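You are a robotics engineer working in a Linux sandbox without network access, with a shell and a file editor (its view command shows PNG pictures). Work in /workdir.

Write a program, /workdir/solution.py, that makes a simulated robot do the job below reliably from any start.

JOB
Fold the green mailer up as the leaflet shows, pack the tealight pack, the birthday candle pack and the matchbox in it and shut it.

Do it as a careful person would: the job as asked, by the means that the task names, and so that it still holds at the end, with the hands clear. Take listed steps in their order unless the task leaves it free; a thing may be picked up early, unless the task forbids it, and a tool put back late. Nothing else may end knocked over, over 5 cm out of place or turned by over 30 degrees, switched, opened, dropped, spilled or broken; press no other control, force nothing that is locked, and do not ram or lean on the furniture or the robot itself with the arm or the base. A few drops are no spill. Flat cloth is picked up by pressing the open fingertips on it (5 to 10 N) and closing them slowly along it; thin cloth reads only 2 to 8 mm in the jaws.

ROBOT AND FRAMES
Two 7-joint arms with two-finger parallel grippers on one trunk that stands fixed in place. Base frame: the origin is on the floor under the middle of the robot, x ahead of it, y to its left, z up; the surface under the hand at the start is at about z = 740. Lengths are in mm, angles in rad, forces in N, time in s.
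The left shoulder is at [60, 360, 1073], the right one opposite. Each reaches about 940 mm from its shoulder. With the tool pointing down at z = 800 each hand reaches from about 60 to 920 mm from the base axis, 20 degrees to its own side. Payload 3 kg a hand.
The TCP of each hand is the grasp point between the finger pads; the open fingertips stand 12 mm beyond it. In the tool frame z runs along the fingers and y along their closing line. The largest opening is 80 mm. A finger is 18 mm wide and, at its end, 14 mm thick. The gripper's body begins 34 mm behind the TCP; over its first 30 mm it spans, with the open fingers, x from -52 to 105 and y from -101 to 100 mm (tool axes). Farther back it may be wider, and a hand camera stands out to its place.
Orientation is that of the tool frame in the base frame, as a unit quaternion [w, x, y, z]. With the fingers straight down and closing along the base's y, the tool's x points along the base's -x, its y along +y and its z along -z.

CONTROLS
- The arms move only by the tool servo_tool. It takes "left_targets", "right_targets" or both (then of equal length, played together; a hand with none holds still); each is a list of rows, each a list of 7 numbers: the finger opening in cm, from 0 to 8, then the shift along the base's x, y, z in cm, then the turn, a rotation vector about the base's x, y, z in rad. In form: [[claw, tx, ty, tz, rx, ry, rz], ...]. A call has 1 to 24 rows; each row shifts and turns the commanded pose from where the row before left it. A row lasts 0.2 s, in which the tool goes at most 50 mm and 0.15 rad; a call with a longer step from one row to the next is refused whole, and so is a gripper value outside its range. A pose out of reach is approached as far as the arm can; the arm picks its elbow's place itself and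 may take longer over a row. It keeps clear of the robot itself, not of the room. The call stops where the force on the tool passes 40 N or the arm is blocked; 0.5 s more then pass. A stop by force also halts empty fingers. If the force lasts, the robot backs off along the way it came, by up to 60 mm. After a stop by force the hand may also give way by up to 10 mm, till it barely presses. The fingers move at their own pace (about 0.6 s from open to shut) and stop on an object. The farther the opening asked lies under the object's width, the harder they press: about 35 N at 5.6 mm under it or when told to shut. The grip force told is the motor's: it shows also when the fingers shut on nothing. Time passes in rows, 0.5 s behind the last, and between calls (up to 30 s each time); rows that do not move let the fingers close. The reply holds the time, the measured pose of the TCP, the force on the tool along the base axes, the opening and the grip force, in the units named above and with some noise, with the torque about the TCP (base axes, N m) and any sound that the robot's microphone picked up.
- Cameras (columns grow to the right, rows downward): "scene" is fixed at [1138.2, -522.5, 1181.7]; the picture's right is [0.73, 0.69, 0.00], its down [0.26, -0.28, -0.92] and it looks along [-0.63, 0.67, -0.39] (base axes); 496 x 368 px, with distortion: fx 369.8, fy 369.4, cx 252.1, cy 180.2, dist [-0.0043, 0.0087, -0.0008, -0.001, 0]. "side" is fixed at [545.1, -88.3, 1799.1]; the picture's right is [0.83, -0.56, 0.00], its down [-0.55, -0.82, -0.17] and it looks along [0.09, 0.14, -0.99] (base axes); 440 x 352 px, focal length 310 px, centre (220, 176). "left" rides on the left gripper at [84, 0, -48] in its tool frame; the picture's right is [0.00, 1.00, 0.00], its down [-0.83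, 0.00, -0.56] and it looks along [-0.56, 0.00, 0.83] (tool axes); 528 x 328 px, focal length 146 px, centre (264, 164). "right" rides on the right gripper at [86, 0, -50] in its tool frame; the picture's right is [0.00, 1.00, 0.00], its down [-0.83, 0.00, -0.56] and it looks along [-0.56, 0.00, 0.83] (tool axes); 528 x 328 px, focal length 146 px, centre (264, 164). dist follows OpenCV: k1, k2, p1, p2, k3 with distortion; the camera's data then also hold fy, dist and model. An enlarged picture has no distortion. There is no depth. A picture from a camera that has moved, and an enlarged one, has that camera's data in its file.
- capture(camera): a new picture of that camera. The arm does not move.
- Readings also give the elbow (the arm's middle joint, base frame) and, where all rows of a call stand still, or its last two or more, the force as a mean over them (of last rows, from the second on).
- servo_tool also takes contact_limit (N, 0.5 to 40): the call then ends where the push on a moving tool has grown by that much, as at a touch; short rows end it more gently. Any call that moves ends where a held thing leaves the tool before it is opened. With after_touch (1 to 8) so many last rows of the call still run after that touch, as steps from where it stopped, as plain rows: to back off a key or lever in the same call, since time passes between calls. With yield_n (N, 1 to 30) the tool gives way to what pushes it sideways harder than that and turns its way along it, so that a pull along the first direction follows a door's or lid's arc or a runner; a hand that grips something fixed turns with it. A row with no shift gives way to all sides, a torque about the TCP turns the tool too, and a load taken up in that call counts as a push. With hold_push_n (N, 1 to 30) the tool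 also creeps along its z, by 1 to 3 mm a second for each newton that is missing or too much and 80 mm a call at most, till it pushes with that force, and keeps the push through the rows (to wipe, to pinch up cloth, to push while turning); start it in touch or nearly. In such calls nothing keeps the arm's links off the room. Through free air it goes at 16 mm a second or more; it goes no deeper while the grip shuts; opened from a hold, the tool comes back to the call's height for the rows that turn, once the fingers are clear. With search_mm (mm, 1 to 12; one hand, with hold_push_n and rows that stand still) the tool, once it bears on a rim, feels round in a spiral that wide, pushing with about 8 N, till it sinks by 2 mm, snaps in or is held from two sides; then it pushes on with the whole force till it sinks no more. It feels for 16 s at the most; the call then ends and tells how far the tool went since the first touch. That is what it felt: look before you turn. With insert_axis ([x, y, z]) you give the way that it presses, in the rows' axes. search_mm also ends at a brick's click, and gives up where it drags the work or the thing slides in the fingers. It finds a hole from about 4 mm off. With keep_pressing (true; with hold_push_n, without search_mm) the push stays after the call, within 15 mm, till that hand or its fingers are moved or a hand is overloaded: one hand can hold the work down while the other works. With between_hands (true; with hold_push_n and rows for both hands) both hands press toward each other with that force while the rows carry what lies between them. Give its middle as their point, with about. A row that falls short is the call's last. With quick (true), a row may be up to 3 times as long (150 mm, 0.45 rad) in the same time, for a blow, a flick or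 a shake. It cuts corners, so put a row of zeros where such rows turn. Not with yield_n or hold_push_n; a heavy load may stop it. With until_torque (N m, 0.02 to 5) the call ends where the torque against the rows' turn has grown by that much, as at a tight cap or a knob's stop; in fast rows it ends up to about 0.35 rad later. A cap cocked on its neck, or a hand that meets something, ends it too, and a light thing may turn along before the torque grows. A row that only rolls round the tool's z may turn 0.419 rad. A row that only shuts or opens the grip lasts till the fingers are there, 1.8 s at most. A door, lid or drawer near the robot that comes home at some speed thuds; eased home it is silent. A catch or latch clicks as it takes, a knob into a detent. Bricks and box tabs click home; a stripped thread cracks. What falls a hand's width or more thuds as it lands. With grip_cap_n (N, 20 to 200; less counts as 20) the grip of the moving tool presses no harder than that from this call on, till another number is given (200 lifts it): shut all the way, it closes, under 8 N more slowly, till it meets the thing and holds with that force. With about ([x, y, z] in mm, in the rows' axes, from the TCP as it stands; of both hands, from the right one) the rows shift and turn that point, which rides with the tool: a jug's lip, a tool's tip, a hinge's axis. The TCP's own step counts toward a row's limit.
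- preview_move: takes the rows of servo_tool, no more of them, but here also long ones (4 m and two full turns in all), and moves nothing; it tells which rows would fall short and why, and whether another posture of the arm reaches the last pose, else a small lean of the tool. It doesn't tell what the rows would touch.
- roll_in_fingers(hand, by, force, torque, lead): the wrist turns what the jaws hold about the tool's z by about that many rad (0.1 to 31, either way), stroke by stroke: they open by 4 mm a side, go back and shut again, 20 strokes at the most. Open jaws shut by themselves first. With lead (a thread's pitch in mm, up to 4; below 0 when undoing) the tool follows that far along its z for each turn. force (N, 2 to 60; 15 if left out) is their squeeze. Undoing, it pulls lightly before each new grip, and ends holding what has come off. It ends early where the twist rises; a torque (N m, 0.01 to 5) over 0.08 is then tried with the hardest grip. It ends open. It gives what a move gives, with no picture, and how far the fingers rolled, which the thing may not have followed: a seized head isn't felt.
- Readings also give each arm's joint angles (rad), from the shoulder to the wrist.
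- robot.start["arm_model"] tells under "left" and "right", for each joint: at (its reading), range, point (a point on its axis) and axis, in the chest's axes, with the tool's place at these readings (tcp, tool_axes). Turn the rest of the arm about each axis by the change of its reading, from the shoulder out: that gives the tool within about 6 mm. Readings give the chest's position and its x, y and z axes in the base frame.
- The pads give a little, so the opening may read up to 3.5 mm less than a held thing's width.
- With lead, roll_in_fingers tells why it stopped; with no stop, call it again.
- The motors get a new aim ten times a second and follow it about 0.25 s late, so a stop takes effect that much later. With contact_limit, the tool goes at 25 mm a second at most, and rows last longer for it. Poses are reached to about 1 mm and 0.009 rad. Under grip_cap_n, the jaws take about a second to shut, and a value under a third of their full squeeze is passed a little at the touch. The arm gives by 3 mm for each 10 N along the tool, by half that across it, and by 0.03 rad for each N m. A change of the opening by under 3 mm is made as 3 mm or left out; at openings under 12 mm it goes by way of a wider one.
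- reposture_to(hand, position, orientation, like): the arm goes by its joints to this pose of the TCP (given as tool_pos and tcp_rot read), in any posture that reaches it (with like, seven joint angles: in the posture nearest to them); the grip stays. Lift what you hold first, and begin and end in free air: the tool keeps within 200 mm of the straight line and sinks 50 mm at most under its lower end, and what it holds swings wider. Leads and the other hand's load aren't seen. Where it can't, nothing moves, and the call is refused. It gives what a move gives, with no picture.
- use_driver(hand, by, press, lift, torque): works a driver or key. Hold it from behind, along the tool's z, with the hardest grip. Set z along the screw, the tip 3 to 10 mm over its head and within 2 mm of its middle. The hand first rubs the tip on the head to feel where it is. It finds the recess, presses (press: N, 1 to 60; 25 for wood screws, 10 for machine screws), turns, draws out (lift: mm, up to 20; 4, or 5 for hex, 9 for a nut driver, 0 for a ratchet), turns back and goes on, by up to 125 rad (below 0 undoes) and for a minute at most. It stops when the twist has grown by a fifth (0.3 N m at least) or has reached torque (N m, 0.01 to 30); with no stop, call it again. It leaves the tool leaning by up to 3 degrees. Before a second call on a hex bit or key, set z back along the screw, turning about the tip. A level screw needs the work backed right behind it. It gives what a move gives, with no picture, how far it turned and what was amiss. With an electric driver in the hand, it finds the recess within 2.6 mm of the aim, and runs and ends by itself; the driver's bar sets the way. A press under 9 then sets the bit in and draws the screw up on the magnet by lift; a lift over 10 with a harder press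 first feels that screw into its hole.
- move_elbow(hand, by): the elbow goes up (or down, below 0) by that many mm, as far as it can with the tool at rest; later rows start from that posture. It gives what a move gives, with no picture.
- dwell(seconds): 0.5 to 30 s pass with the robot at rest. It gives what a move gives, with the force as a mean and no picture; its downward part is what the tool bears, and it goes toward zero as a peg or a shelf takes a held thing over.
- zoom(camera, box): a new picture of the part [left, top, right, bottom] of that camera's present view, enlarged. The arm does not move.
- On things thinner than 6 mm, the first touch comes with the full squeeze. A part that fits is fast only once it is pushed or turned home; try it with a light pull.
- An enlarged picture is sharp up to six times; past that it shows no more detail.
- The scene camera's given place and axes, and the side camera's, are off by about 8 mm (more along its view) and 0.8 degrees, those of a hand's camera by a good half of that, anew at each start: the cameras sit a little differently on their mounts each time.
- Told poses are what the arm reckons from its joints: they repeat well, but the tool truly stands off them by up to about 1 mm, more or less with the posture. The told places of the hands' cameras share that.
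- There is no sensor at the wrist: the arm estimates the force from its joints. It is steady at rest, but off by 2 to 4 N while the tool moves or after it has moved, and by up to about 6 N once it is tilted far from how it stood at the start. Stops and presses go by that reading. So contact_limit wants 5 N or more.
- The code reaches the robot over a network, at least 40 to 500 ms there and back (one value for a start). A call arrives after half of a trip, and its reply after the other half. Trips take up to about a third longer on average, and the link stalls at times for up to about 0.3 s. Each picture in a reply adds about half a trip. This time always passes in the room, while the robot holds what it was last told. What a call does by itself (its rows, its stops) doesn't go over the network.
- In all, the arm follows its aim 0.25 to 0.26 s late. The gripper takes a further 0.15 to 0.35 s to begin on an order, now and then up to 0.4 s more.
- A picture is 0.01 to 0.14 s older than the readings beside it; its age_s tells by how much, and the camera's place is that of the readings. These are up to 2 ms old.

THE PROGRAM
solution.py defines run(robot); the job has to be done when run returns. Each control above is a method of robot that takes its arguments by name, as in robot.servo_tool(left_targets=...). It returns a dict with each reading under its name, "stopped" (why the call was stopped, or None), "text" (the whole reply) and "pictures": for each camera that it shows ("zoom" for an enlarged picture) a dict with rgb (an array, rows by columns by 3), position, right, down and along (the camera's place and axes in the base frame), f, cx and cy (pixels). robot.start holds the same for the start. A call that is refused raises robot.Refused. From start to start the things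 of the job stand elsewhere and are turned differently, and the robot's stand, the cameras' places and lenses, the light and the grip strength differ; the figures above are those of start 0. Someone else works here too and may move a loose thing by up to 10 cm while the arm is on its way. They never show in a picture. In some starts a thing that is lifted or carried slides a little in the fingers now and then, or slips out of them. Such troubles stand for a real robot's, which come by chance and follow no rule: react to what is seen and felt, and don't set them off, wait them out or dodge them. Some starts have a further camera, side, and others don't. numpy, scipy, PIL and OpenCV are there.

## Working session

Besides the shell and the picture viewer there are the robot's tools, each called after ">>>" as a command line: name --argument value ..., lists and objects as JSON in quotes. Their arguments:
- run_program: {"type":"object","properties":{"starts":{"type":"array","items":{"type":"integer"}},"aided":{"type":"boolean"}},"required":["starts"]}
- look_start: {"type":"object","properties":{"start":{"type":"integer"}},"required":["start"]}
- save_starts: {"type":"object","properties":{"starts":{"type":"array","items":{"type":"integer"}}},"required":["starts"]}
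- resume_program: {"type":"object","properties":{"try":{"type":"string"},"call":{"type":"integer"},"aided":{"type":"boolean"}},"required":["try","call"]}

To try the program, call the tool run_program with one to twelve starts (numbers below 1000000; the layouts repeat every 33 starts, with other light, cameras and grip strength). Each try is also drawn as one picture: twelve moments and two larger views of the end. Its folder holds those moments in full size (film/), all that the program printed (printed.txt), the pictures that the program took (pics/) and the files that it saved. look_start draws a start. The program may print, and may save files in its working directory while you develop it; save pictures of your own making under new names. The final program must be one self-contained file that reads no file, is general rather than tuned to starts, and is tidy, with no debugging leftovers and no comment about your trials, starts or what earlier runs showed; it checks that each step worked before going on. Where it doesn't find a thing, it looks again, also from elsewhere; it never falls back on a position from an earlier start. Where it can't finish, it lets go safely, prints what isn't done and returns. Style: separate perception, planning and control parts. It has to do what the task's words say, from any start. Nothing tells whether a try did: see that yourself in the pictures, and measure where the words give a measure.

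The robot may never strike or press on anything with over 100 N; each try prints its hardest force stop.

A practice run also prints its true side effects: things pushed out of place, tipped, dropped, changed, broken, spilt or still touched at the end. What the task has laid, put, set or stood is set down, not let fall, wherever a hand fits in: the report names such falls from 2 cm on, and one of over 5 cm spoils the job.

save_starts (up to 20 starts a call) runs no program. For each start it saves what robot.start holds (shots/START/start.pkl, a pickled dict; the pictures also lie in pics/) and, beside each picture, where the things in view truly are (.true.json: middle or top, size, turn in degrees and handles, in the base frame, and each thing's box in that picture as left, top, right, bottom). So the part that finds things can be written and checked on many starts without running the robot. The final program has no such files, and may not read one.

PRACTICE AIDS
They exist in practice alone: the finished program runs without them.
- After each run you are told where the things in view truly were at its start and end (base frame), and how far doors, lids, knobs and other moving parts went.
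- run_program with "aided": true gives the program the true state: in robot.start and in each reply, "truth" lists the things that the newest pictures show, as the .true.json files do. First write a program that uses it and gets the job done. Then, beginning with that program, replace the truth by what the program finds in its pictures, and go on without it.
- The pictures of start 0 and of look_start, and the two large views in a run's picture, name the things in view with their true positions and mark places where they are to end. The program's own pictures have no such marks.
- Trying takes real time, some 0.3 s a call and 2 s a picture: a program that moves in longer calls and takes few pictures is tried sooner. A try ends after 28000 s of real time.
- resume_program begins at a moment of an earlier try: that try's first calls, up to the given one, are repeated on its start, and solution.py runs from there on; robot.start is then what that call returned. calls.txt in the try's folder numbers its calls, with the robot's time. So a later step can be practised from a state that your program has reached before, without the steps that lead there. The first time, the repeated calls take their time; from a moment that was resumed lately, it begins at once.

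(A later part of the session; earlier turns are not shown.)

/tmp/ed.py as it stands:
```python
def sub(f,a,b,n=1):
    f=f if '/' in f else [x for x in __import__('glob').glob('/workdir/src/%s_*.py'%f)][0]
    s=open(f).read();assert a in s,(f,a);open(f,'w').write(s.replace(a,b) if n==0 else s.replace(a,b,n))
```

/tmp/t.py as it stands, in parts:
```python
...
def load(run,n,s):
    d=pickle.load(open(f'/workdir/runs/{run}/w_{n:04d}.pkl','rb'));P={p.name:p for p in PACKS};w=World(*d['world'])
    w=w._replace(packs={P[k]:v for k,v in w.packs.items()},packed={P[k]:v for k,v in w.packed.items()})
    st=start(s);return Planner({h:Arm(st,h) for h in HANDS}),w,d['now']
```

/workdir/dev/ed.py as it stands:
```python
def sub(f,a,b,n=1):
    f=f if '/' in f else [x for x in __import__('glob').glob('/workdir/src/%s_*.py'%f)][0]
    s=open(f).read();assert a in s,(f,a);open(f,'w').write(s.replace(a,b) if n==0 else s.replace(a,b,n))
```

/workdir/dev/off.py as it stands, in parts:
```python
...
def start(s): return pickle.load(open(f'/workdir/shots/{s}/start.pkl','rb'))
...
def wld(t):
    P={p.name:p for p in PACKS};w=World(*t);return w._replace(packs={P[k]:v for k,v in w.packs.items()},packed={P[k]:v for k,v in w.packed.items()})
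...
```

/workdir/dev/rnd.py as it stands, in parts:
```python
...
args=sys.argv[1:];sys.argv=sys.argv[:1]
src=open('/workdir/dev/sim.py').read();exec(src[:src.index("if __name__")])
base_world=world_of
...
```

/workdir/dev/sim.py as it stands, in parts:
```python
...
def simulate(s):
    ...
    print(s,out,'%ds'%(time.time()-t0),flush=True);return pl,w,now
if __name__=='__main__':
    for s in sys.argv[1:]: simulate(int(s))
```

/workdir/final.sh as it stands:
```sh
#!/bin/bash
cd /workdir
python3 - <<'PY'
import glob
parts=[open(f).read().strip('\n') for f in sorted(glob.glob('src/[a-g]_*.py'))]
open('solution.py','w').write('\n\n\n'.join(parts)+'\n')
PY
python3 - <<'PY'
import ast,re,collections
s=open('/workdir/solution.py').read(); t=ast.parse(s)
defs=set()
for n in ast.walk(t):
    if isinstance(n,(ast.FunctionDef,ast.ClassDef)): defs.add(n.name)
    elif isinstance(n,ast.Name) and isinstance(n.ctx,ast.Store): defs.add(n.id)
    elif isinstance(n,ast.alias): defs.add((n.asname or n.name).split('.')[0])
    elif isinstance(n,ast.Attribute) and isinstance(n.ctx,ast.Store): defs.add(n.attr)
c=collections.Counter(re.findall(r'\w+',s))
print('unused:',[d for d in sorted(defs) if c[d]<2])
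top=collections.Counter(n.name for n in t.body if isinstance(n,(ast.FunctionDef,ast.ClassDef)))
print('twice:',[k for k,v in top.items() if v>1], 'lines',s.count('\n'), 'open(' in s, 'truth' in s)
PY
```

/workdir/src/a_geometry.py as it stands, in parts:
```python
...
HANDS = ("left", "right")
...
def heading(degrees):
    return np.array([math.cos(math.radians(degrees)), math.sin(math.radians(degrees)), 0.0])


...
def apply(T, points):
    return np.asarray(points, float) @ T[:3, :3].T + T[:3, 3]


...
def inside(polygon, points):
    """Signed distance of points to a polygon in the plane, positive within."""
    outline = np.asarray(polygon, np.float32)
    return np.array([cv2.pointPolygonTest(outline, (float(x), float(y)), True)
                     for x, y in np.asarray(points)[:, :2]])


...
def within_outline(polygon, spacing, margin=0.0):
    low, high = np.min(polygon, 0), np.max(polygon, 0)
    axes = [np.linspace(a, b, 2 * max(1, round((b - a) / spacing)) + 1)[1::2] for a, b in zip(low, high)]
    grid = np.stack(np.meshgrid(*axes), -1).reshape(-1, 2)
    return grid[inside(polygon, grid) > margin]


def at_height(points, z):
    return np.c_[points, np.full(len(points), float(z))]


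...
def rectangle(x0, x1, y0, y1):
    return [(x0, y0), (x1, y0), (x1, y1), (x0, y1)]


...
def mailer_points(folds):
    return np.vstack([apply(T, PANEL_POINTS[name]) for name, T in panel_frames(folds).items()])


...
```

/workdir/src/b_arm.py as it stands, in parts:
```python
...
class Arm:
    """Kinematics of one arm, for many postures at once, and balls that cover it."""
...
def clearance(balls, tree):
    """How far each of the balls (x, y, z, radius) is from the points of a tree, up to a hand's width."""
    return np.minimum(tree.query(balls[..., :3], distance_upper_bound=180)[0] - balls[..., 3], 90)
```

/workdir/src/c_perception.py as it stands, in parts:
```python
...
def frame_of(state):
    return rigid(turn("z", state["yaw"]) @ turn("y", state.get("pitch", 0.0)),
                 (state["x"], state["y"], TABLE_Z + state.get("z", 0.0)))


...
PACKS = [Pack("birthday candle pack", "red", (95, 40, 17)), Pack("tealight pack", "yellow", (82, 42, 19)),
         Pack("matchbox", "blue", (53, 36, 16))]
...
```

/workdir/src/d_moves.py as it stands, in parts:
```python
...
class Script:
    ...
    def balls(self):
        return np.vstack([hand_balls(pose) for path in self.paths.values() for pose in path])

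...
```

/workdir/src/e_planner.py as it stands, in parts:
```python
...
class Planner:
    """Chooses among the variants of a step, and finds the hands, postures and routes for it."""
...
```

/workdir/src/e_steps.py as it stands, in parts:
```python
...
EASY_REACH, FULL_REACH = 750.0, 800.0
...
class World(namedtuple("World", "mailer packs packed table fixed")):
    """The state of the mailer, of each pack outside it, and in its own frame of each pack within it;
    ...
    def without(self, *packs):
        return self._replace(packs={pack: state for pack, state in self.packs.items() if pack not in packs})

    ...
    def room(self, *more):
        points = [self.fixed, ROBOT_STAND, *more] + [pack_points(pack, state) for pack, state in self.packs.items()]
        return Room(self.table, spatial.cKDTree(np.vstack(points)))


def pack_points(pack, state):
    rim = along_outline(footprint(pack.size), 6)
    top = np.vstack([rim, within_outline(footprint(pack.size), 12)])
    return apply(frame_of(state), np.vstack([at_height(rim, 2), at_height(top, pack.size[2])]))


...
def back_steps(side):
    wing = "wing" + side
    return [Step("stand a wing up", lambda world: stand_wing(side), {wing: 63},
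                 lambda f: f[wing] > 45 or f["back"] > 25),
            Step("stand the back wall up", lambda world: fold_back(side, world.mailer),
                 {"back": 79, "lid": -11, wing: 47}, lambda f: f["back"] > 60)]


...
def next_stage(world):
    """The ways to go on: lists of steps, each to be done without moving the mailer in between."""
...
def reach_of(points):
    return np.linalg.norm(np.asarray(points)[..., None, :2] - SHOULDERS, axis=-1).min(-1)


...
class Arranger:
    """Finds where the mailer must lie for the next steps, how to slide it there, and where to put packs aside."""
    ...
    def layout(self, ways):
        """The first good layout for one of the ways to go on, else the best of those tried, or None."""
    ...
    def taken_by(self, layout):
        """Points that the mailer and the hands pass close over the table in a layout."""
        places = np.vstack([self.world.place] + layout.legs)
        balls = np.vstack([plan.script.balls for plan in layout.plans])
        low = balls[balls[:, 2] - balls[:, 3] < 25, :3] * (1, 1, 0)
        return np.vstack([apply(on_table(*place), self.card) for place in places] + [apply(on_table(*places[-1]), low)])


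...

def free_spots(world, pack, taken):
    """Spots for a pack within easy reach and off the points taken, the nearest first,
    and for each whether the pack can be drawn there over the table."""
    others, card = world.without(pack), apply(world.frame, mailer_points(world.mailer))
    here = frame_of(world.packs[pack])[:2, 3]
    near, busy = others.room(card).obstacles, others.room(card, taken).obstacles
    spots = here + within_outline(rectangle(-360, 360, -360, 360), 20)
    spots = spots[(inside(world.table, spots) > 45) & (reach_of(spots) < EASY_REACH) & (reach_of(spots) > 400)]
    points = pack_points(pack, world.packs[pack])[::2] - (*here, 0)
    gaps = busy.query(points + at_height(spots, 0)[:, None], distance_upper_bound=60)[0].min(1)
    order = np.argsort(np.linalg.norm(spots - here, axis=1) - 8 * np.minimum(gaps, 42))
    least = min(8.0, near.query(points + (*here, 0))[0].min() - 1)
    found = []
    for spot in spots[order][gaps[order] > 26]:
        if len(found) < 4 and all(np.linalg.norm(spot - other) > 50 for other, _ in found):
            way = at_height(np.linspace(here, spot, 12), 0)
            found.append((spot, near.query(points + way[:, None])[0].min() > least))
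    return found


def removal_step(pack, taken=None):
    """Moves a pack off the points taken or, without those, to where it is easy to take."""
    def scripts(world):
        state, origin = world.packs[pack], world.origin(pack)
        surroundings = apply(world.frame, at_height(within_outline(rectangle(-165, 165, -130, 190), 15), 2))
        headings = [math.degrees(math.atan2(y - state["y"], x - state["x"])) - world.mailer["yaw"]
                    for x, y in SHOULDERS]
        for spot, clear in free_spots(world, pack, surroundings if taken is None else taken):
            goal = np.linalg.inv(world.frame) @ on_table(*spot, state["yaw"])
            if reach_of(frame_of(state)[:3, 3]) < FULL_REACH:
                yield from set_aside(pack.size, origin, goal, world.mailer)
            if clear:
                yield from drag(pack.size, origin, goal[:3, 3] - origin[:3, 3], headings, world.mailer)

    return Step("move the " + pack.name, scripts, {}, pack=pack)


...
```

```bash
cd /workdir && ./final.sh && cat dev/off.py && ls runs/114_start26/w_* && cat > dev/t26.py <<'EOF'
import sys,pickle,time
sys.path.insert(0,'/workdir');sys.path.insert(0,'/workdir/dev')
exec(open('/workdir/dev/off.py').read())
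d=pickle.load(open('/workdir/runs/114_start26/w_0086.pkl','rb'));P={p.name:p for p in PACKS};w=World(*d['world'])
w=w._replace(packs={P[k]:v for k,v in w.packs.items()});now=d['now']
st=start(0);pl=Planner({h:Arm(st,h) for h in HANDS})
print({p.name:[round(float(v[k])) for k in('x','y','yaw')] for p,v in w.packs.items()})
t=time.time();ways=next_stage(w);A=Arranger(pl,w,now);l=A.layout(ways);print('layout',l and l.score, 'handle',A.layout([back_steps(s)[:1] for s in '+-']))
r=Arranger(pl,w.without(*w.packs),now).layout(ways);print('roomy',r.score,len(r.legs),time.time()-t)
taken=A.taken_by(r);tree=spatial.cKDTree(taken)
B=r.plans[0].script.balls;B=np.c_[apply(w.frame,B[:,:3]),B[:,3]]
for p,s in w.packs.items():
    pts=pack_points(p,s);print(p.name,'taken %.0f'%tree.query(pts)[0].min(),'hand clearance %.0f'%clearance(B,spatial.cKDTree(pts)).min(),[(sp.round().tolist(),c) for sp,c in free_spots(w,p,taken)])
EOF
OMP_NUM_THREADS=1 python dev/t26.py
```

```text
unused: []
twice: [] lines 2379 True False
# offline tools
import glob,pickle,json,time
for _f in sorted(glob.glob('/workdir/src/[a-g]_*.py')): exec(compile(open(_f).read(),_f,'exec'))
np.set_printoptions(precision=1,suppress=True,linewidth=200)
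rot=turn
_g=open('/workdir/dev/geo.py').read();exec(_g[:_g.index('# panel:')]);exec(_g[_g.index('def draw'):])
def start(s): return pickle.load(open(f'/workdir/shots/{s}/start.pkl','rb'))
def things(s):
    T={}
    for c in('scene','side'): T.update({t['name']:t for t in json.load(open(f'/workdir/shots/{s}/pics/000_{c}.true.json'))['things']})
    return T
def tframe(s):
    m=things(s)['green mailer'];return on_table(*m['centre'][:2],m['yaw'])
def HB(P):
    B=hand_boxes(max(P.w,0));S=np.diag([1.,-1,1])
    for k in('nose','plug'): c,A,h=B[k];B[k+'2']=(S@c,S@A@S,h)
    return place(B,P.R,P.p)
FINE={n:at_height(np.vstack([along_outline(p.outline,3),within_outline(p.outline,5)]),1.5) for n,p in PANELS.items()}
def cardgap(P,folds,skip=()):
    A=HB(P);best={}
    for n,T in panel_frames(folds).items():
        pts=apply(T,FINE[n])
        for k,b in A.items():
            if k in skip: continue
            d=sd(b,pts).min()-1.5
            if d<best.get(n,(1e9,))[0]: best[n]=(round(float(d),1),k)
    return sorted([(v[0],n,v[1]) for n,v in best.items()])[:3]
def check(script):
    S=script.paths;low=min(lowest(HB(P)) for path in S.values() for P in path)
    hh=min(clear(HB(a),HB(b)) for a,b in list(zip(S['work'],S['hold']))[::2]) if 'hold' in S else None
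    print('lowest',low,'hands',hh)
def survey(make,starts=range(20)):
    out=[];t=time.time()
    for s in starts:
        st=start(s);pl=Planner(st);now={h:np.array(st[h+'_joint angles']) for h in HANDS};sc=make()
        p=pl.choose(sc,tframe(s),now)
        out.append('%d:%s'%(s,'-' if p is None else '%d%s%.1f'%(sc.index(p.script),p.hands['work'][0],p.score)))
    print(' '.join(out),'%.1fs each'%((time.time()-t)/len(out)))
def explain(pl,p,frame):
    card=apply(frame,p.script.card_points());B={}
    for h,H in p.postures.items():
        a=pl.arms[h];b=a.balls(H);B[h]=b;L=(a.link>=2)&(a.link<6)
        print(h,'q0',H[0].round(1).tolist(),'free %.2f'%a.freedom(H).min(),'table %.0f'%((b[:,L,2]-a.radius[L]).min()-740),'own %.0f'%a.own_gap(b).min(),'card %.0f'%gap(b[:,L],a.radius[L],card,np.zeros(len(card))).min(),'speed %.2f'%np.abs(np.diff(H,axis=0)).max())
    if len(B)==2: print('apart %.0f'%pl.arms_gap(pl.arms['left'],B['left'],pl.arms['right'],B['right']).min(),'score %.2f'%p.score)
def show(make,s,frame=None):
    st=start(s);pl=Planner(st);now={h:np.array(st[h+'_joint angles']) for h in HANDS};frame=tframe(s) if frame is None else frame
    p=pl.choose(make,frame,now)
    if p: explain(pl,p,frame)
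    else: print('none')
def why(script,frame,s=0):
    pl=Planner(start(s));sk=script.sketch()
    paths=subdivide({r:[p.under(frame) for p in path] for r,path in sk.items()},60,.25)
    for role,path in paths.items():
        path=[sk[role][0].under(frame)]+path
        for h in HANDS:
            a=pl.arms[h];o=''
            for P in path[::2]:
                q=a.postures(P);o+='.' if not len(q) else str(int(np.clip(a.freedom(q).max()*10,0,9)))
            t=pl.tracks(h,path,apply(frame,script.card_points()))
            print(role,h[0],o,None if t is None else round(t[2][0],2))
def fmap(make,poses,s=0):
    st=start(s);pl=Planner(st);now={h:np.array(st[h+'_joint angles']) for h in HANDS};sc=make();out=[]
    for v in poses:
        p=pl.choose(sc,on_table(*v),now);out.append('  -  ' if p is None else '%d%s%.1f'%(sc.index(p.script),p.hands['work'][0],p.score))
    return ' '.join(out)
def why2(script,v,order,s=0):
    st=start(s);pl=Planner(st);now={h:np.array(st[h+'_joint angles']) for h in HANDS}
    p=pl.assess(script,on_table(*v),dict(zip(('work','hold'),order)),now)
    if p: explain(pl,p,on_table(*v))
    else: why(script,on_table(*v),s)
def survey_views(s,folder='077'):
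    d=pickle.load(open(f'/workdir/runs/{folder}_start{s}/survey.pkl','rb'));arms={h:Arm(d['start'],h) for h in HANDS};V=[]
    for v in d['views']:
        w=View(v['cam'],v['pic']);w=w.behind(np.vstack([arms[h].body(v['q'][h],Pose(*v['tool'][h])) for h in HANDS]));w.tag=v['tag'];V.append(w)
    return d,V
def overlay(shape,state,views,reach=4,cols=4,w=400,path='/tmp/m.png'):
    import PIL.Image as I
    t=[]
    for v in views:
        im=np.ascontiguousarray((255*(v.rgb/255)**.7*(0.55+.45*v.free[...,None])).astype('u1'));ch,n,tg=shape.edges(v,v.votes(shape.colour),state,reach)
        px=v.project(shape.place(shape.parts(state)[shape.part[ch]],shape.points[ch]))
        for p,q in zip(px,tg): cv2.circle(im,tuple(np.int32(p*16)),20,(255,0,0) if np.isnan(q[0]) else (255,0,255) if np.linalg.norm(p-q)>2.5 else (0,0,255),-1,cv2.LINE_AA,4)
        t.append(cv2.resize(im,(w,int(w*.68)),interpolation=cv2.INTER_AREA))
    while len(t)%cols: t.append(t[0]*0)
    I.fromarray(np.vstack([np.hstack(t[i:i+cols]) for i in range(0,len(t),cols)])).save(path)
def start_views(s):
    st=start(s);arms={h:Arm(st,h) for h in HANDS};V=[]
    for cam,p in st['pictures'].items():
        w=View(cam,p);w=w.behind(np.vstack([a.body(np.array(st[h+'_joint angles']),a.pose(np.array(st[h+'_joint angles']),80)) for h,a in arms.items()]));V.append(w)
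    return V
def topmap(V,marks,k=.25,W=400,H=300):
    top=TopView((100,-850),(1300,750),4);P=np.dstack([top.grid,0*top.grid[...,0]+740])
    im=sum(sample(v.rgb*v.free[...,None],v.project(P)) for v in V)/(.01+sum(sample(v.free,v.project(P)) for v in V))[...,None]
    im=np.ascontiguousarray(im[::-1,::-1].astype('u1'));px=lambda Q:np.c_[(750-np.array(Q)[:,1])*k,(1300-np.array(Q)[:,0])*k].round().astype('i4')
    for Q,c,line in marks:
        if not len(Q): continue
        if line: cv2.polylines(im,[px(Q)],True,c,1)
        else:
            for p in px(Q): cv2.circle(im,tuple(p.tolist()),0,c,-1)
    return im
def whynot(pl,scripts,w,now,pack=None):
    room=w.without(pack).room();F=w.frame
    for i,sc in enumerate(scripts):
        b=np.c_[apply(F,sc.balls[:,:3]),sc.balls[:,3]]
        o='%d obst %.0f card %d table %.0f'%(i,clearance(b,room.obstacles).min(),sc.misses_card,inside(room.table,apply(F,sc.pressed)).min())
        if pl.fits(sc,F,room):
            for role,path in sc.paths.items():
                for h in HANDS:
                    t=pl.tracks(h,[p.under(F) for p in path],spatial.cKDTree(apply(F,sc.card)),room.obstacles)
                    o+=' %s%s:%s'%(role[0],h[0],'-' if t is None else '%.2f'%t[2][0])
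        print(o)
def fat(d):
    v=View(d['camera'],dict(rgb=d['rgb'],position=d['position'],right=d['axes'][0],down=d['axes'][1],along=d['axes'][2],f=d['f'],cx=d['centre'][0]+.5,cy=d['centre'][1]+.5));v.tint=d['tint'];v.free=np.float32(d['free']);return v
def rm(path):
    d=pickle.load(open(path,'rb'));d['views']=[fat(v) for v in d['views']];return d
def sheet(views,state,shape=None,name='/tmp/m.png',w=420,votes=True):
    shape=shape or MAILER;rows=[]
    for v in views:
        a=np.ascontiguousarray(v.rgb[...,::-1].astype(np.uint8));m=shape.draw(v,shape.hull(state))[0];c=cv2.findContours(m,cv2.RETR_LIST,cv2.CHAIN_APPROX_NONE)[0]
        b=cv2.cvtColor(np.uint8(127+127*v.votes(shape.colour)),cv2.COLOR_GRAY2BGR);cv2.drawContours(b,c,-1,(0,0,255),1)
        rows.append(np.vstack([cv2.resize(x,(w,int(w*.7))) for x in((a,b) if votes else (a,))]))
    cv2.imwrite(name,np.hstack(rows))
def wld(t):
    P={p.name:p for p in PACKS};w=World(*t);return w._replace(packs={P[k]:v for k,v in w.packs.items()},packed={P[k]:v for k,v in w.packed.items()})
PK={p.name:p for p in PACKS}
runs/114_start26/w_0044.pkl
runs/114_start26/w_0086.pkl
runs/114_start26/w_0126.pkl
runs/114_start26/w_0162.pkl
{'birthday candle pack': [740, -41, -52], 'tealight pack': [724, -153, -28], 'matchbox': [634, -67, -45]}
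layout None handle None
roomy 1.0224340927147864 0 1.5295746326446533
birthday candle pack taken 41 hand clearance 34 [([730.0, -31.0], np.True_)]
tealight pack taken 56 hand clearance 38 [([734.0, -163.0], np.True_), ([774.0, -203.0], np.True_)]
matchbox taken 3 hand clearance -7 [([604.0, -37.0], np.True_)]
```

```bash
cd /workdir && python3 - <<'EOF'
exec(open('/workdir/dev/ed.py').read())
S='src/e_steps.py'
s=open(S).read()
a=s.index('def free_spots');b=s.index('def removal_step')
s=s[:a]+'''def free_spots(world, pack, taken):
    """Other spots for a pack, off the points taken, and for each whether the pack can be drawn there over
    the table. Those come first that are near, roomy, well on the table and easy to reach."""
    others, card = world.without(pack), apply(world.frame, mailer_points(world.mailer))
    here = frame_of(world.packs[pack])[:2, 3]
    near, busy = others.room(card).obstacles, others.room(card, taken).obstacles
    spots = here + within_outline(rectangle(-600, 600, -600, 600), 15)
    away, reach, on_top = np.linalg.norm(spots - here, axis=1), reach_of(spots), inside(world.table, spots)
    cost = away + 10 * np.maximum(reach - EASY_REACH, 0) + 20 * np.maximum(45 - on_top, 0)
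    possible = (away > 35) & (on_top > 32) & (reach > 400) & (reach < FULL_REACH - 10)
    spots, cost = spots[possible], cost[possible]
    points = pack_points(pack, world.packs[pack])[::2] - (*here, 0)
    gaps = busy.query(points + at_height(spots, 0)[:, None], distance_upper_bound=60)[0].min(1)
    order = np.argsort(cost - 8 * np.minimum(gaps, 42) + 30 * np.maximum(26 - gaps, 0))
    least = min(8.0, near.query(points + (*here, 0))[0].min() - 1)
    found = []
    for spot in spots[order][gaps[order] > 18]:
        if len(found) < 6 and all(np.linalg.norm(spot - other) > 50 for other, _ in found):
            way = at_height(np.linspace(here, spot, 24), 0)
            found.append((spot, near.query(points + way[:, None])[0].min() > least))
    return found


'''+s[b:]
open(S,'w').write(s)
sub(S,'''        low = balls[balls[:, 2] - balls[:, 3] < 25, :3] * (1, 1, 0)
''','''        balls = balls[balls[:, 2] - balls[:, 3] < 25]
        low = np.vstack([balls[:, :3] * (1, 1, 0) + (balls[:, 3:] - 14) * heading(a) for a in range(0, 360, 60)])
''')
EOF
./final.sh; cat > dev/t26b.py <<'EOF'
import sys
args=sys.argv[1:];sys.argv=sys.argv[:1]
src=open('/workdir/dev/sim.py').read();exec(src[:src.index("if __name__")])
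def world_of(seed):
    d=pickle.load(open('/workdir/runs/114_start26/w_0044.pkl','rb'));w=wld(d['world']);r=np.random.default_rng(seed)
    w=w._replace(packs={p:{**s,'x':s['x']+r.uniform(-4,4),'y':s['y']+r.uniform(-4,4)} for p,s in w.packs.items()},table=np.float32(w.table+r.uniform(0,4*seed)*np.array([1,.7])))
    st=start(0);return Planner({h:Arm(st,h) for h in HANDS}),w,dict(d['now'])
for s in args: simulate(int(s))
EOF
export OMP_NUM_THREADS=1; python dev/t26.py; (timeout 200 python dev/t26b.py 0 2 4 > /tmp/a.txt &  timeout 200 python dev/t26b.py 1 3 5 > /tmp/b.txt; wait); cat /tmp/a.txt /tmp/b.txt
```

```text
unused: []
twice: [] lines 2383 True False
{'birthday candle pack': [740, -41, -52], 'tealight pack': [724, -153, -28], 'matchbox': [634, -67, -45]}
layout None handle None
roomy 1.0224340927147864 0 1.491337537765503
birthday candle pack taken 39 hand clearance 34 [([808.0, -259.0], np.False_), ([763.0, -79.0], np.True_), ([703.0, -19.0], np.True_), ([808.0, -109.0], np.True_), ([463.0, 446.0], np.False_), ([463.0, 311.0], np.False_)]
tealight pack taken 55 hand clearance 38 [([762.0, -175.0], np.True_), ([792.0, -220.0], np.True_), ([822.0, -265.0], np.True_), ([687.0, -145.0], np.True_), ([807.0, -145.0], np.True_), ([552.0, -10.0], np.False_)]
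matchbox taken 2 hand clearance -7 [([582.0, -29.0], np.True_), ([792.0, -239.0], np.False_), ([462.0, 301.0], np.False_), ([462.0, 421.0], np.False_), ([492.0, 466.0], np.False_), ([822.0, -194.0], np.False_)]
0 move matchbox 584,-40 front >485,240,-74 BACK >510,240,-62 SIDE+ >560,120,-74 SIDE- candle tealight >610,120,-74 matchbox >585,60,-86 LID 29s
2 move matchbox 597,-42 front >485,270,-86[20s] BACK SIDE+ SIDE- candle tealight matchbox >560,90,-86 LID 40s
4 move matchbox 597,-30 front >485,240,-74 BACK >510,270,-98 SIDE+ SIDE- candle tealight matchbox LID 30s
1 move matchbox 595,-29 front >485,240,-74 BACK >460,180,-86 SIDE+ >585,120,-74 SIDE- candle tealight >560,120,-50 matchbox >560,90,-86 LID 31s
3 move matchbox 593,-29 front >485,240,-74 BACK >510,240,-62 SIDE+ >560,120,-74 SIDE- candle tealight >560,120,-50 matchbox >560,90,-86 LID 29s
5 move matchbox 592,-30 front >485,240,-74 BACK >510,240,-62 SIDE+ >560,120,-74 SIDE- candle tealight >560,120,-50 matchbox >560,90,-86 LID 28s
```

```bash
cd /workdir && ./final.sh && cp solution.py final_v3.py && rm -rf src_bak_115 && cp -r src src_bak_115 && (OMP_NUM_THREADS=1 nohup nice -n 19 timeout 1500 python dev/rnd.py $(seq 100 123) > /tmp/rnd.txt 2>&1 &)
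```

```text
unused: []
twice: [] lines 2383 True False
```

>>> run_program --starts '[29,30,31,32,59]' --aided false

```text
start 29: the program ran to its end; ended at 1057 s after 737 calls; force stops 0; side effects: none; picture: runs/115_start29/film.png
truly, at the start (base frame, mm): green mailer middle [532.0, 85.0, 741.0], turned -63.0 degrees; tealight pack middle [833.0, -32.0, 749.0], turned 153.0 degrees; green mailer inside top [536.0, 87.0, 743.0], turned -63.0 degrees; birthday candle pack middle [697.0, -129.0, 748.0], turned 55.0 degrees; matchbox middle [773.0, -180.0, 748.0], turned 176.0 degrees; green mailer left back ear middle [563.0, 225.0, 741.0], turned to 0.0 degrees (shut 90.0, open 0.0); green mailer left outer wall middle [478.0, 193.0, 741.0], turned to -0.0 degrees (shut 90.0, open 0.0); green mailer left wall top middle [462.0, 225.0, 741.0], turned to 0.0 degrees (shut 90.0, open 0.0); green mailer left inner wall middle [446.0, 257.0, 741.0], turned to 0.0 degrees (shut 90.0, open 0.0); green mailer back wall middle [614.0, 127.0, 741.0], turned to -0.0 degrees (shut 90.0, open 0.0); green mailer left lid wing middle [650.0, 258.0, 741.0], turned to 0.0 degrees (shut 90.0, open 0.0); green mailer left front ear middle [402.0, 144.0, 741.0], turned to -0.0 degrees (shut 90.0, open 0.0); green mailer lid middle [695.0, 167.0, 741.0], turned to -0.0 degrees (shut 90.0, open 0.0); green mailer front wall middle [451.0, 44.0, 741.0], turned to 0.0 degrees (shut 90.0, open 0.0); green mailer right inner wall middle [619.0, -86.0, 741.0], turned to 0.0 degrees (shut 90.0, open 0.0); green mailer right back ear middle [663.0, 27.0, 741.0], turned to 0.0 degrees (shut 90.0, open 0.0)
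truly, at the end (base frame, mm): green mailer middle [558.0, 119.0, 741.0], turned -73.0 degrees; tealight pack middle [568.0, 98.0, 752.0], turned 17.0 degrees; green mailer inside top [562.0, 120.0, 743.0], turned -73.0 degrees; birthday candle pack middle [555.0, 144.0, 751.0], turned 16.0 degrees; matchbox middle [562.0, 96.0, 770.0], turned 17.0 degrees; green mailer lid middle [559.0, 119.0, 804.0], turned to 91.4 degrees (shut 90.0, open 0.0); green mailer right wall top middle [583.0, 38.0, 807.0], turned to 87.5 degrees (shut 90.0, open 0.0); green mailer left wall top middle [533.0, 201.0, 807.0], turned to 88.3 degrees (shut 90.0, open 0.0); green mailer front wall middle [501.0, 102.0, 774.0], turned to 89.4 degrees (shut 90.0, open 0.0); green mailer tuck flap middle [504.0, 103.0, 773.0], turned to 88.2 degrees (shut 90.0, open 0.0); green mailer right lid wing middle [582.0, 46.0, 780.0], turned to 89.1 degrees (shut 90.0, open 0.0); green mailer left lid wing middle [536.0, 194.0, 780.0], turned to 89.1 degrees (shut 90.0, open 0.0); green mailer back wall middle [614.0, 136.0, 774.0], turned to 90.9 degrees (shut 90.0, open 0.0); green mailer right inner wall middle [582.0, 41.0, 775.0], turned to 91.8 degrees (shut 90.0, open 0.0); green mailer left inner wall middle [534.0, 197.0, 775.0], turned to 91.1 degrees (shut 90.0, open 0.0); green mailer right outer wall middle [584.0, 35.0, 774.0], turned to 89.6 degrees (shut 90.0, open 0.0)
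truly, parts that move: green mailer left back ear turns from 90 (shut) to 0 (open) degrees: 0 at the start, -9.8 to 133.7 on the way, 89.5 at the end; green mailer left outer wall turns from 90 (shut) to 0 (open) degrees: -0 at the start, -0 to 90.4 on the way, 89.6 at the end; green mailer left wall top turns from 90 (shut) to 0 (open) degrees: 0 at the start, -0.7 to 91.3 on the way, 88.3 at the end; green mailer left inner wall turns from 90 (shut) to 0 (open) degrees: 0 at the start, 0 to 129.4 on the way, 91.1 at the end; green mailer back wall turns from 90 (shut) to 0 (open) degrees: -0 at the start, -0 to 106.9 on the way, 90.9 at the end; green mailer left lid wing turns from 90 (shut) to 0 (open) degrees: 0 at the start, 0 to 149.1 on the way, 89.1 at the end; green mailer left front ear turns from 90 (shut) to 0 (open) degrees: -0 at the start, -21.7 to 148.4 on the way, 89.5 at the end; green mailer lid turns from 90 (shut) to 0 (open) degrees: -0 at the start, -38.2 to 91.5 on the way, 91.4 at the end
The mailer is folded, packed and shut.

start 30: the program ran to its end; ended at 927 s after 658 calls; force stops 0; side effects: none; picture: runs/115_start30/film.png
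truly, at the start (base frame, mm): green mailer middle [522.0, 18.0, 741.0], turned -11.0 degrees; tealight pack middle [656.0, -223.0, 749.0], turned -22.0 degrees; green mailer inside top [523.0, 22.0, 743.0], turned -11.0 degrees; birthday candle pack middle [775.0, -175.0, 748.0], turned -66.0 degrees; matchbox middle [795.0, -352.0, 748.0], turned -92.0 degrees; green mailer back wall middle [540.0, 108.0, 741.0], turned to -0.0 degrees (shut 90.0, open 0.0); green mailer left back ear middle [431.0, 128.0, 741.0], turned to 0.0 degrees (shut 90.0, open 0.0); green mailer lid middle [557.0, 196.0, 741.0], turned to -0.0 degrees (shut 90.0, open 0.0); green mailer right back ear middle [649.0, 85.0, 741.0], turned to 0.0 degrees (shut 90.0, open 0.0); green mailer left outer wall middle [404.0, 41.0, 741.0], turned to -0.0 degrees (shut 90.0, open 0.0); green mailer left lid wing middle [458.0, 216.0, 741.0], turned to 0.0 degrees (shut 90.0, open 0.0); green mailer right outer wall middle [641.0, -5.0, 741.0], turned to -0.0 degrees (shut 90.0, open 0.0); green mailer right lid wing middle [657.0, 177.0, 741.0], turned to 0.0 degrees (shut 90.0, open 0.0); green mailer left wall top middle [369.0, 48.0, 741.0], turned to 0.0 degrees (shut 90.0, open 0.0); green mailer front wall middle [505.0, -71.0, 741.0], turned to 0.0 degrees (shut 90.0, open 0.0); green mailer right wall top middle [676.0, -12.0, 741.0], turned to 0.0 degrees (shut 90.0, open 0.0)
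truly, at the end (base frame, mm): green mailer middle [544.0, 84.0, 741.0], turned -82.0 degrees; tealight pack middle [550.0, 61.0, 752.0], turned -172.0 degrees; green mailer inside top [548.0, 85.0, 743.0], turned -82.0 degrees; birthday candle pack middle [544.0, 109.0, 751.0], turned -172.0 degrees; matchbox middle [543.0, 61.0, 770.0], turned -173.0 degrees; green mailer lid middle [545.0, 84.0, 804.0], turned to 91.3 degrees (shut 90.0, open 0.0); green mailer right wall top middle [556.0, 0.0, 807.0], turned to 88.2 degrees (shut 90.0, open 0.0); green mailer left wall top middle [532.0, 168.0, 806.0], turned to 93.8 degrees (shut 90.0, open 0.0); green mailer front wall middle [485.0, 76.0, 774.0], turned to 89.4 degrees (shut 90.0, open 0.0); green mailer tuck flap middle [488.0, 76.0, 773.0], turned to 88.3 degrees (shut 90.0, open 0.0); green mailer right lid wing middle [556.0, 8.0, 780.0], turned to 89.6 degrees (shut 90.0, open 0.0); green mailer left lid wing middle [534.0, 161.0, 780.0], turned to 89.1 degrees (shut 90.0, open 0.0); green mailer back wall middle [602.0, 92.0, 774.0], turned to 91.0 degrees (shut 90.0, open 0.0); green mailer right inner wall middle [555.0, 3.0, 775.0], turned to 91.1 degrees (shut 90.0, open 0.0); green mailer left inner wall middle [533.0, 165.0, 774.0], turned to 85.6 degrees (shut 90.0, open 0.0); green mailer right outer wall middle [556.0, -4.0, 774.0], turned to 89.6 degrees (shut 90.0, open 0.0)
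truly, parts that move: green mailer back wall turns from 90 (shut) to 0 (open) degrees: -0 at the start, -0 to 104.8 on the way, 91 at the end; green mailer left back ear turns from 90 (shut) to 0 (open) degrees: 0 at the start, -12.2 to 132.2 on the way, 89.5 at the end; green mailer lid turns from 90 (shut) to 0 (open) degrees: -0 at the start, -37.5 to 91.5 on the way, 91.3 at the end; green mailer right back ear turns from 90 (shut) to 0 (open) degrees: 0 at the start, -1 to 134.2 on the way, 89.5 at the end; green mailer left outer wall turns from 90 (shut) to 0 (open) degrees: -0 at the start, -0 to 90.5 on the way, 89.6 at the end; green mailer left lid wing turns from 90 (shut) to 0 (open) degrees: 0 at the start, 0 to 148.7 on the way, 89.1 at the end; green mailer right outer wall turns from 90 (shut) to 0 (open) degrees: -0 at the start, -0 to 90.4 on the way, 89.6 at the end; green mailer right lid wing turns from 90 (shut) to 0 (open) degrees: 0 at the start, 0 to 152.6 on the way, 89.6 at the end
The mailer is folded, packed and shut.

start 31: the program ran to its end; ended at 1347 s after 768 calls; force stops 1, the hardest at 44 N; side effects: none; picture: runs/115_start31/film.png
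truly, at the start (base frame, mm): green mailer middle [481.0, 184.0, 741.0], turned -11.0 degrees; tealight pack middle [628.0, -39.0, 749.0], turned 170.0 degrees; green mailer inside top [482.0, 188.0, 743.0], turned -11.0 degrees; birthday candle pack middle [821.0, 122.0, 748.0], turned 120.0 degrees; matchbox middle [730.0, 29.0, 748.0], turned -87.0 degrees; green mailer front wall middle [463.0, 95.0, 741.0], turned to 0.0 degrees (shut 90.0, open 0.0); green mailer right front ear middle [572.0, 73.0, 741.0], turned to -0.0 degrees (shut 90.0, open 0.0); green mailer back wall middle [499.0, 274.0, 741.0], turned to -0.0 degrees (shut 90.0, open 0.0); green mailer left back ear middle [390.0, 294.0, 741.0], turned to 0.0 degrees (shut 90.0, open 0.0); green mailer left front ear middle [354.0, 118.0, 741.0], turned to -0.0 degrees (shut 90.0, open 0.0); green mailer lid middle [517.0, 362.0, 741.0], turned to -0.0 degrees (shut 90.0, open 0.0); green mailer left outer wall middle [362.0, 208.0, 741.0], turned to -0.0 degrees (shut 90.0, open 0.0); green mailer left lid wing middle [418.0, 382.0, 741.0], turned to 0.0 degrees (shut 90.0, open 0.0); green mailer left wall top middle [327.0, 215.0, 741.0], turned to 0.0 degrees (shut 90.0, open 0.0); green mailer right back ear middle [608.0, 250.0, 741.0], turned to 0.0 degrees (shut 90.0, open 0.0); green mailer right outer wall middle [600.0, 160.0, 741.0], turned to -0.0 degrees (shut 90.0, open 0.0)
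truly, at the end (base frame, mm): green mailer middle [560.0, 95.0, 741.0], turned -84.0 degrees; tealight pack middle [547.0, 71.0, 752.0], turned -174.0 degrees; green mailer inside top [564.0, 95.0, 743.0], turned -84.0 degrees; birthday candle pack middle [563.0, 120.0, 751.0], turned -174.0 degrees; matchbox middle [541.0, 68.0, 770.0], turned -174.0 degrees; green mailer lid middle [561.0, 95.0, 814.0], turned to 81.6 degrees (shut 90.0, open 0.0); green mailer right wall top middle [569.0, 10.0, 807.0], turned to 87.9 degrees (shut 90.0, open 0.0); green mailer left wall top middle [551.0, 179.0, 806.0], turned to 90.5 degrees (shut 90.0, open 0.0); green mailer tuck flap middle [505.0, 89.0, 792.0], turned to 97.2 degrees (shut 90.0, open 0.0); green mailer right lid wing middle [566.0, 18.0, 790.0], turned to 90.0 degrees (shut 90.0, open 0.0); green mailer left lid wing middle [549.0, 171.0, 790.0], turned to 88.9 degrees (shut 90.0, open 0.0); green mailer front wall middle [502.0, 88.0, 774.0], turned to 89.9 degrees (shut 90.0, open 0.0); green mailer back wall middle [618.0, 101.0, 774.0], turned to 91.2 degrees (shut 90.0, open 0.0); green mailer right inner wall middle [569.0, 14.0, 775.0], turned to 91.5 degrees (shut 90.0, open 0.0); green mailer right outer wall middle [570.0, 7.0, 774.0], turned to 89.6 degrees (shut 90.0, open 0.0); green mailer right front ear middle [537.0, 6.0, 773.0], turned to 89.5 degrees (shut 90.0, open 0.0)
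truly, parts that move: green mailer front wall turns from 90 (shut) to 0 (open) degrees: 0 at the start, 0 to 147.2 on the way, 89.9 at the end; green mailer right front ear turns from 90 (shut) to 0 (open) degrees: -0 at the start, -25.5 to 135.1 on the way, 89.5 at the end; green mailer back wall turns from 90 (shut) to 0 (open) degrees: -0 at the start, -0 to 96.8 on the way, 91.2 at the end; green mailer left back ear turns from 90 (shut) to 0 (open) degrees: 0 at the start, -8.3 to 132 on the way, 89.5 at the end; green mailer left front ear turns from 90 (shut) to 0 (open) degrees: -0 at the start, -25.5 to 149.5 on the way, 89.5 at the end; green mailer lid turns from 90 (shut) to 0 (open) degrees: -0 at the start, -39.7 to 84.6 on the way, 81.6 at the end; green mailer left outer wall turns from 90 (shut) to 0 (open) degrees: -0 at the start, -0 to 90.5 on the way, 89.6 at the end; green mailer left lid wing turns from 90 (shut) to 0 (open) degrees: 0 at the start, 0 to 144.9 on the way, 88.9 at the end
The mailer is folded, packed and shut.

start 32: the program ran to its end; ended at 1139 s after 749 calls; force stops 0; side effects: none; picture: runs/115_start32/film.png
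truly, at the start (base frame, mm): green mailer middle [555.0, 232.0, 741.0], turned -45.0 degrees; tealight pack middle [617.0, -45.0, 749.0], turned 38.0 degrees; green mailer inside top [558.0, 235.0, 743.0], turned -45.0 degrees; birthday candle pack middle [744.0, -14.0, 748.0], turned -21.0 degrees; matchbox middle [800.0, -130.0, 748.0], turned -149.0 degrees; green mailer left front ear middle [413.0, 248.0, 741.0], turned to -0.0 degrees (shut 90.0, open 0.0); green mailer left outer wall middle [470.0, 318.0, 741.0], turned to -0.0 degrees (shut 90.0, open 0.0); green mailer left wall top middle [445.0, 344.0, 741.0], turned to 0.0 degrees (shut 90.0, open 0.0); green mailer front wall middle [490.0, 168.0, 741.0], turned to 0.0 degrees (shut 90.0, open 0.0); green mailer left inner wall middle [420.0, 369.0, 741.0], turned to 0.0 degrees (shut 90.0, open 0.0); green mailer left back ear middle [541.0, 375.0, 741.0], turned to 0.0 degrees (shut 90.0, open 0.0); green mailer back wall middle [621.0, 296.0, 741.0], turned to -0.0 degrees (shut 90.0, open 0.0); green mailer right front ear middle [569.0, 90.0, 741.0], turned to -0.0 degrees (shut 90.0, open 0.0); green mailer right outer wall middle [640.0, 146.0, 741.0], turned to -0.0 degrees (shut 90.0, open 0.0); green mailer right inner wall middle [690.0, 95.0, 741.0], turned to 0.0 degrees (shut 90.0, open 0.0); green mailer left lid wing middle [614.0, 432.0, 741.0], turned to 0.0 degrees (shut 90.0, open 0.0)
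truly, at the end (base frame, mm): green mailer middle [510.0, 120.0, 741.0], turned -74.0 degrees; tealight pack middle [518.0, 99.0, 752.0], turned 15.0 degrees; green mailer inside top [514.0, 122.0, 743.0], turned -74.0 degrees; birthday candle pack middle [507.0, 145.0, 751.0], turned -165.0 degrees; matchbox middle [512.0, 99.0, 770.0], turned -166.0 degrees; green mailer lid middle [511.0, 121.0, 804.0], turned to 91.5 degrees (shut 90.0, open 0.0); green mailer right wall top middle [534.0, 39.0, 807.0], turned to 87.9 degrees (shut 90.0, open 0.0); green mailer left wall top middle [486.0, 202.0, 807.0], turned to 88.6 degrees (shut 90.0, open 0.0); green mailer front wall middle [453.0, 104.0, 774.0], turned to 89.4 degrees (shut 90.0, open 0.0); green mailer tuck flap middle [456.0, 105.0, 773.0], turned to 88.1 degrees (shut 90.0, open 0.0); green mailer right lid wing middle [532.0, 47.0, 780.0], turned to 90.1 degrees (shut 90.0, open 0.0); green mailer left lid wing middle [490.0, 195.0, 780.0], turned to 89.1 degrees (shut 90.0, open 0.0); green mailer back wall middle [566.0, 137.0, 774.0], turned to 90.8 degrees (shut 90.0, open 0.0); green mailer right inner wall middle [532.0, 42.0, 775.0], turned to 91.5 degrees (shut 90.0, open 0.0); green mailer left inner wall middle [487.0, 199.0, 775.0], turned to 90.7 degrees (shut 90.0, open 0.0); green mailer right outer wall middle [534.0, 35.0, 774.0], turned to 89.6 degrees (shut 90.0, open 0.0)
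truly, parts that move: green mailer left front ear turns from 90 (shut) to 0 (open) degrees: -0 at the start, -24.8 to 149.1 on the way, 89.5 at the end; green mailer left outer wall turns from 90 (shut) to 0 (open) degrees: -0 at the start, -0 to 90.4 on the way, 89.6 at the end; green mailer left wall top turns from 90 (shut) to 0 (open) degrees: 0 at the start, -1.3 to 92.2 on the way, 88.6 at the end; green mailer front wall turns from 90 (shut) to 0 (open) degrees: 0 at the start, 0 to 147 on the way, 89.4 at the end; green mailer left inner wall turns from 90 (shut) to 0 (open) degrees: 0 at the start, 0 to 130.1 on the way, 90.7 at the end; green mailer left back ear turns from 90 (shut) to 0 (open) degrees: 0 at the start, -12.9 to 131.6 on the way, 89.5 at the end; green mailer back wall turns from 90 (shut) to 0 (open) degrees: -0 at the start, -0 to 106.6 on the way, 90.8 at the end; green mailer right front ear turns from 90 (shut) to 0 (open) degrees: -0 at the start, -24.8 to 134.6 on the way, 89.5 at the end
The mailer is folded, packed and shut.

start 59: the program ran to its end; ended at 1076 s after 768 calls; force stops 0; side effects: none; picture: runs/115_start59/film.png
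truly, at the start (base frame, mm): green mailer middle [661.0, 167.0, 741.0], turned 6.0 degrees; tealight pack middle [723.0, -156.0, 749.0], turned 152.0 degrees; green mailer inside top [661.0, 171.0, 743.0], turned 6.0 degrees; birthday candle pack middle [747.0, -56.0, 748.0], turned -51.0 degrees; matchbox middle [633.0, -69.0, 748.0], turned 135.0 degrees; green mailer left back ear middle [541.0, 244.0, 741.0], turned to 0.0 degrees (shut 90.0, open 0.0); green mailer left lid wing middle [541.0, 337.0, 741.0], turned to 0.0 degrees (shut 90.0, open 0.0); green mailer left outer wall middle [541.0, 153.0, 741.0], turned to -0.0 degrees (shut 90.0, open 0.0); green mailer back wall middle [651.0, 258.0, 741.0], turned to -0.0 degrees (shut 90.0, open 0.0); green mailer left wall top middle [505.0, 149.0, 741.0], turned to 0.0 degrees (shut 90.0, open 0.0); green mailer lid middle [641.0, 347.0, 741.0], turned to -0.0 degrees (shut 90.0, open 0.0); green mailer left inner wall middle [470.0, 145.0, 741.0], turned to 0.0 degrees (shut 90.0, open 0.0); green mailer tuck flap middle [631.0, 433.0, 741.0], turned to -0.0 degrees (shut 90.0, open 0.0); green mailer left front ear middle [561.0, 65.0, 741.0], turned to -0.0 degrees (shut 90.0, open 0.0); green mailer right lid wing middle [742.0, 359.0, 741.0], turned to 0.0 degrees (shut 90.0, open 0.0); green mailer right back ear middle [762.0, 269.0, 741.0], turned to 0.0 degrees (shut 90.0, open 0.0)
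truly, at the end (base frame, mm): green mailer middle [561.0, 155.0, 741.0], turned -73.0 degrees; tealight pack middle [568.0, 129.0, 752.0], turned 16.0 degrees; green mailer inside top [565.0, 156.0, 743.0], turned -73.0 degrees; birthday candle pack middle [553.0, 175.0, 751.0], turned -162.0 degrees; matchbox middle [565.0, 130.0, 770.0], turned 18.0 degrees; green mailer lid middle [562.0, 155.0, 804.0], turned to 91.3 degrees (shut 90.0, open 0.0); green mailer right wall top middle [586.0, 74.0, 807.0], turned to 87.3 degrees (shut 90.0, open 0.0); green mailer left wall top middle [537.0, 237.0, 807.0], turned to 87.6 degrees (shut 90.0, open 0.0); green mailer front wall middle [504.0, 138.0, 774.0], turned to 89.4 degrees (shut 90.0, open 0.0); green mailer tuck flap middle [507.0, 139.0, 773.0], turned to 88.3 degrees (shut 90.0, open 0.0); green mailer right lid wing middle [584.0, 82.0, 780.0], turned to 89.1 degrees (shut 90.0, open 0.0); green mailer left lid wing middle [540.0, 228.0, 780.0], turned to 93.5 degrees (shut 90.0, open 0.0); green mailer back wall middle [617.0, 172.0, 774.0], turned to 90.9 degrees (shut 90.0, open 0.0); green mailer right inner wall middle [585.0, 77.0, 775.0], turned to 92.1 degrees (shut 90.0, open 0.0); green mailer left inner wall middle [538.0, 233.0, 775.0], turned to 91.7 degrees (shut 90.0, open 0.0); green mailer right outer wall middle [587.0, 71.0, 774.0], turned to 89.6 degrees (shut 90.0, open 0.0)
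truly, parts that move: green mailer left back ear turns from 90 (shut) to 0 (open) degrees: 0 at the start, -10.6 to 135.3 on the way, 89.5 at the end; green mailer left lid wing turns from 90 (shut) to 0 (open) degrees: 0 at the start, 0 to 158.2 on the way, 93.5 at the end; green mailer left outer wall turns from 90 (shut) to 0 (open) degrees: -0 at the start, -0 to 90.4 on the way, 89.6 at the end; green mailer back wall turns from 90 (shut) to 0 (open) degrees: -0 at the start, -0 to 102.3 on the way, 90.9 at the end; green mailer left wall top turns from 90 (shut) to 0 (open) degrees: 0 at the start, -0.9 to 90.9 on the way, 87.6 at the end; green mailer lid turns from 90 (shut) to 0 (open) degrees: -0 at the start, -38.3 to 91.5 on the way, 91.3 at the end; green mailer left inner wall turns from 90 (shut) to 0 (open) degrees: 0 at the start, 0 to 130.1 on the way, 91.7 at the end; green mailer tuck flap turns from 90 (shut) to 0 (open) degrees: -0 at the start, -8 to 130 on the way, 88.3 at the end
The mailer is folded, packed and shut.
```

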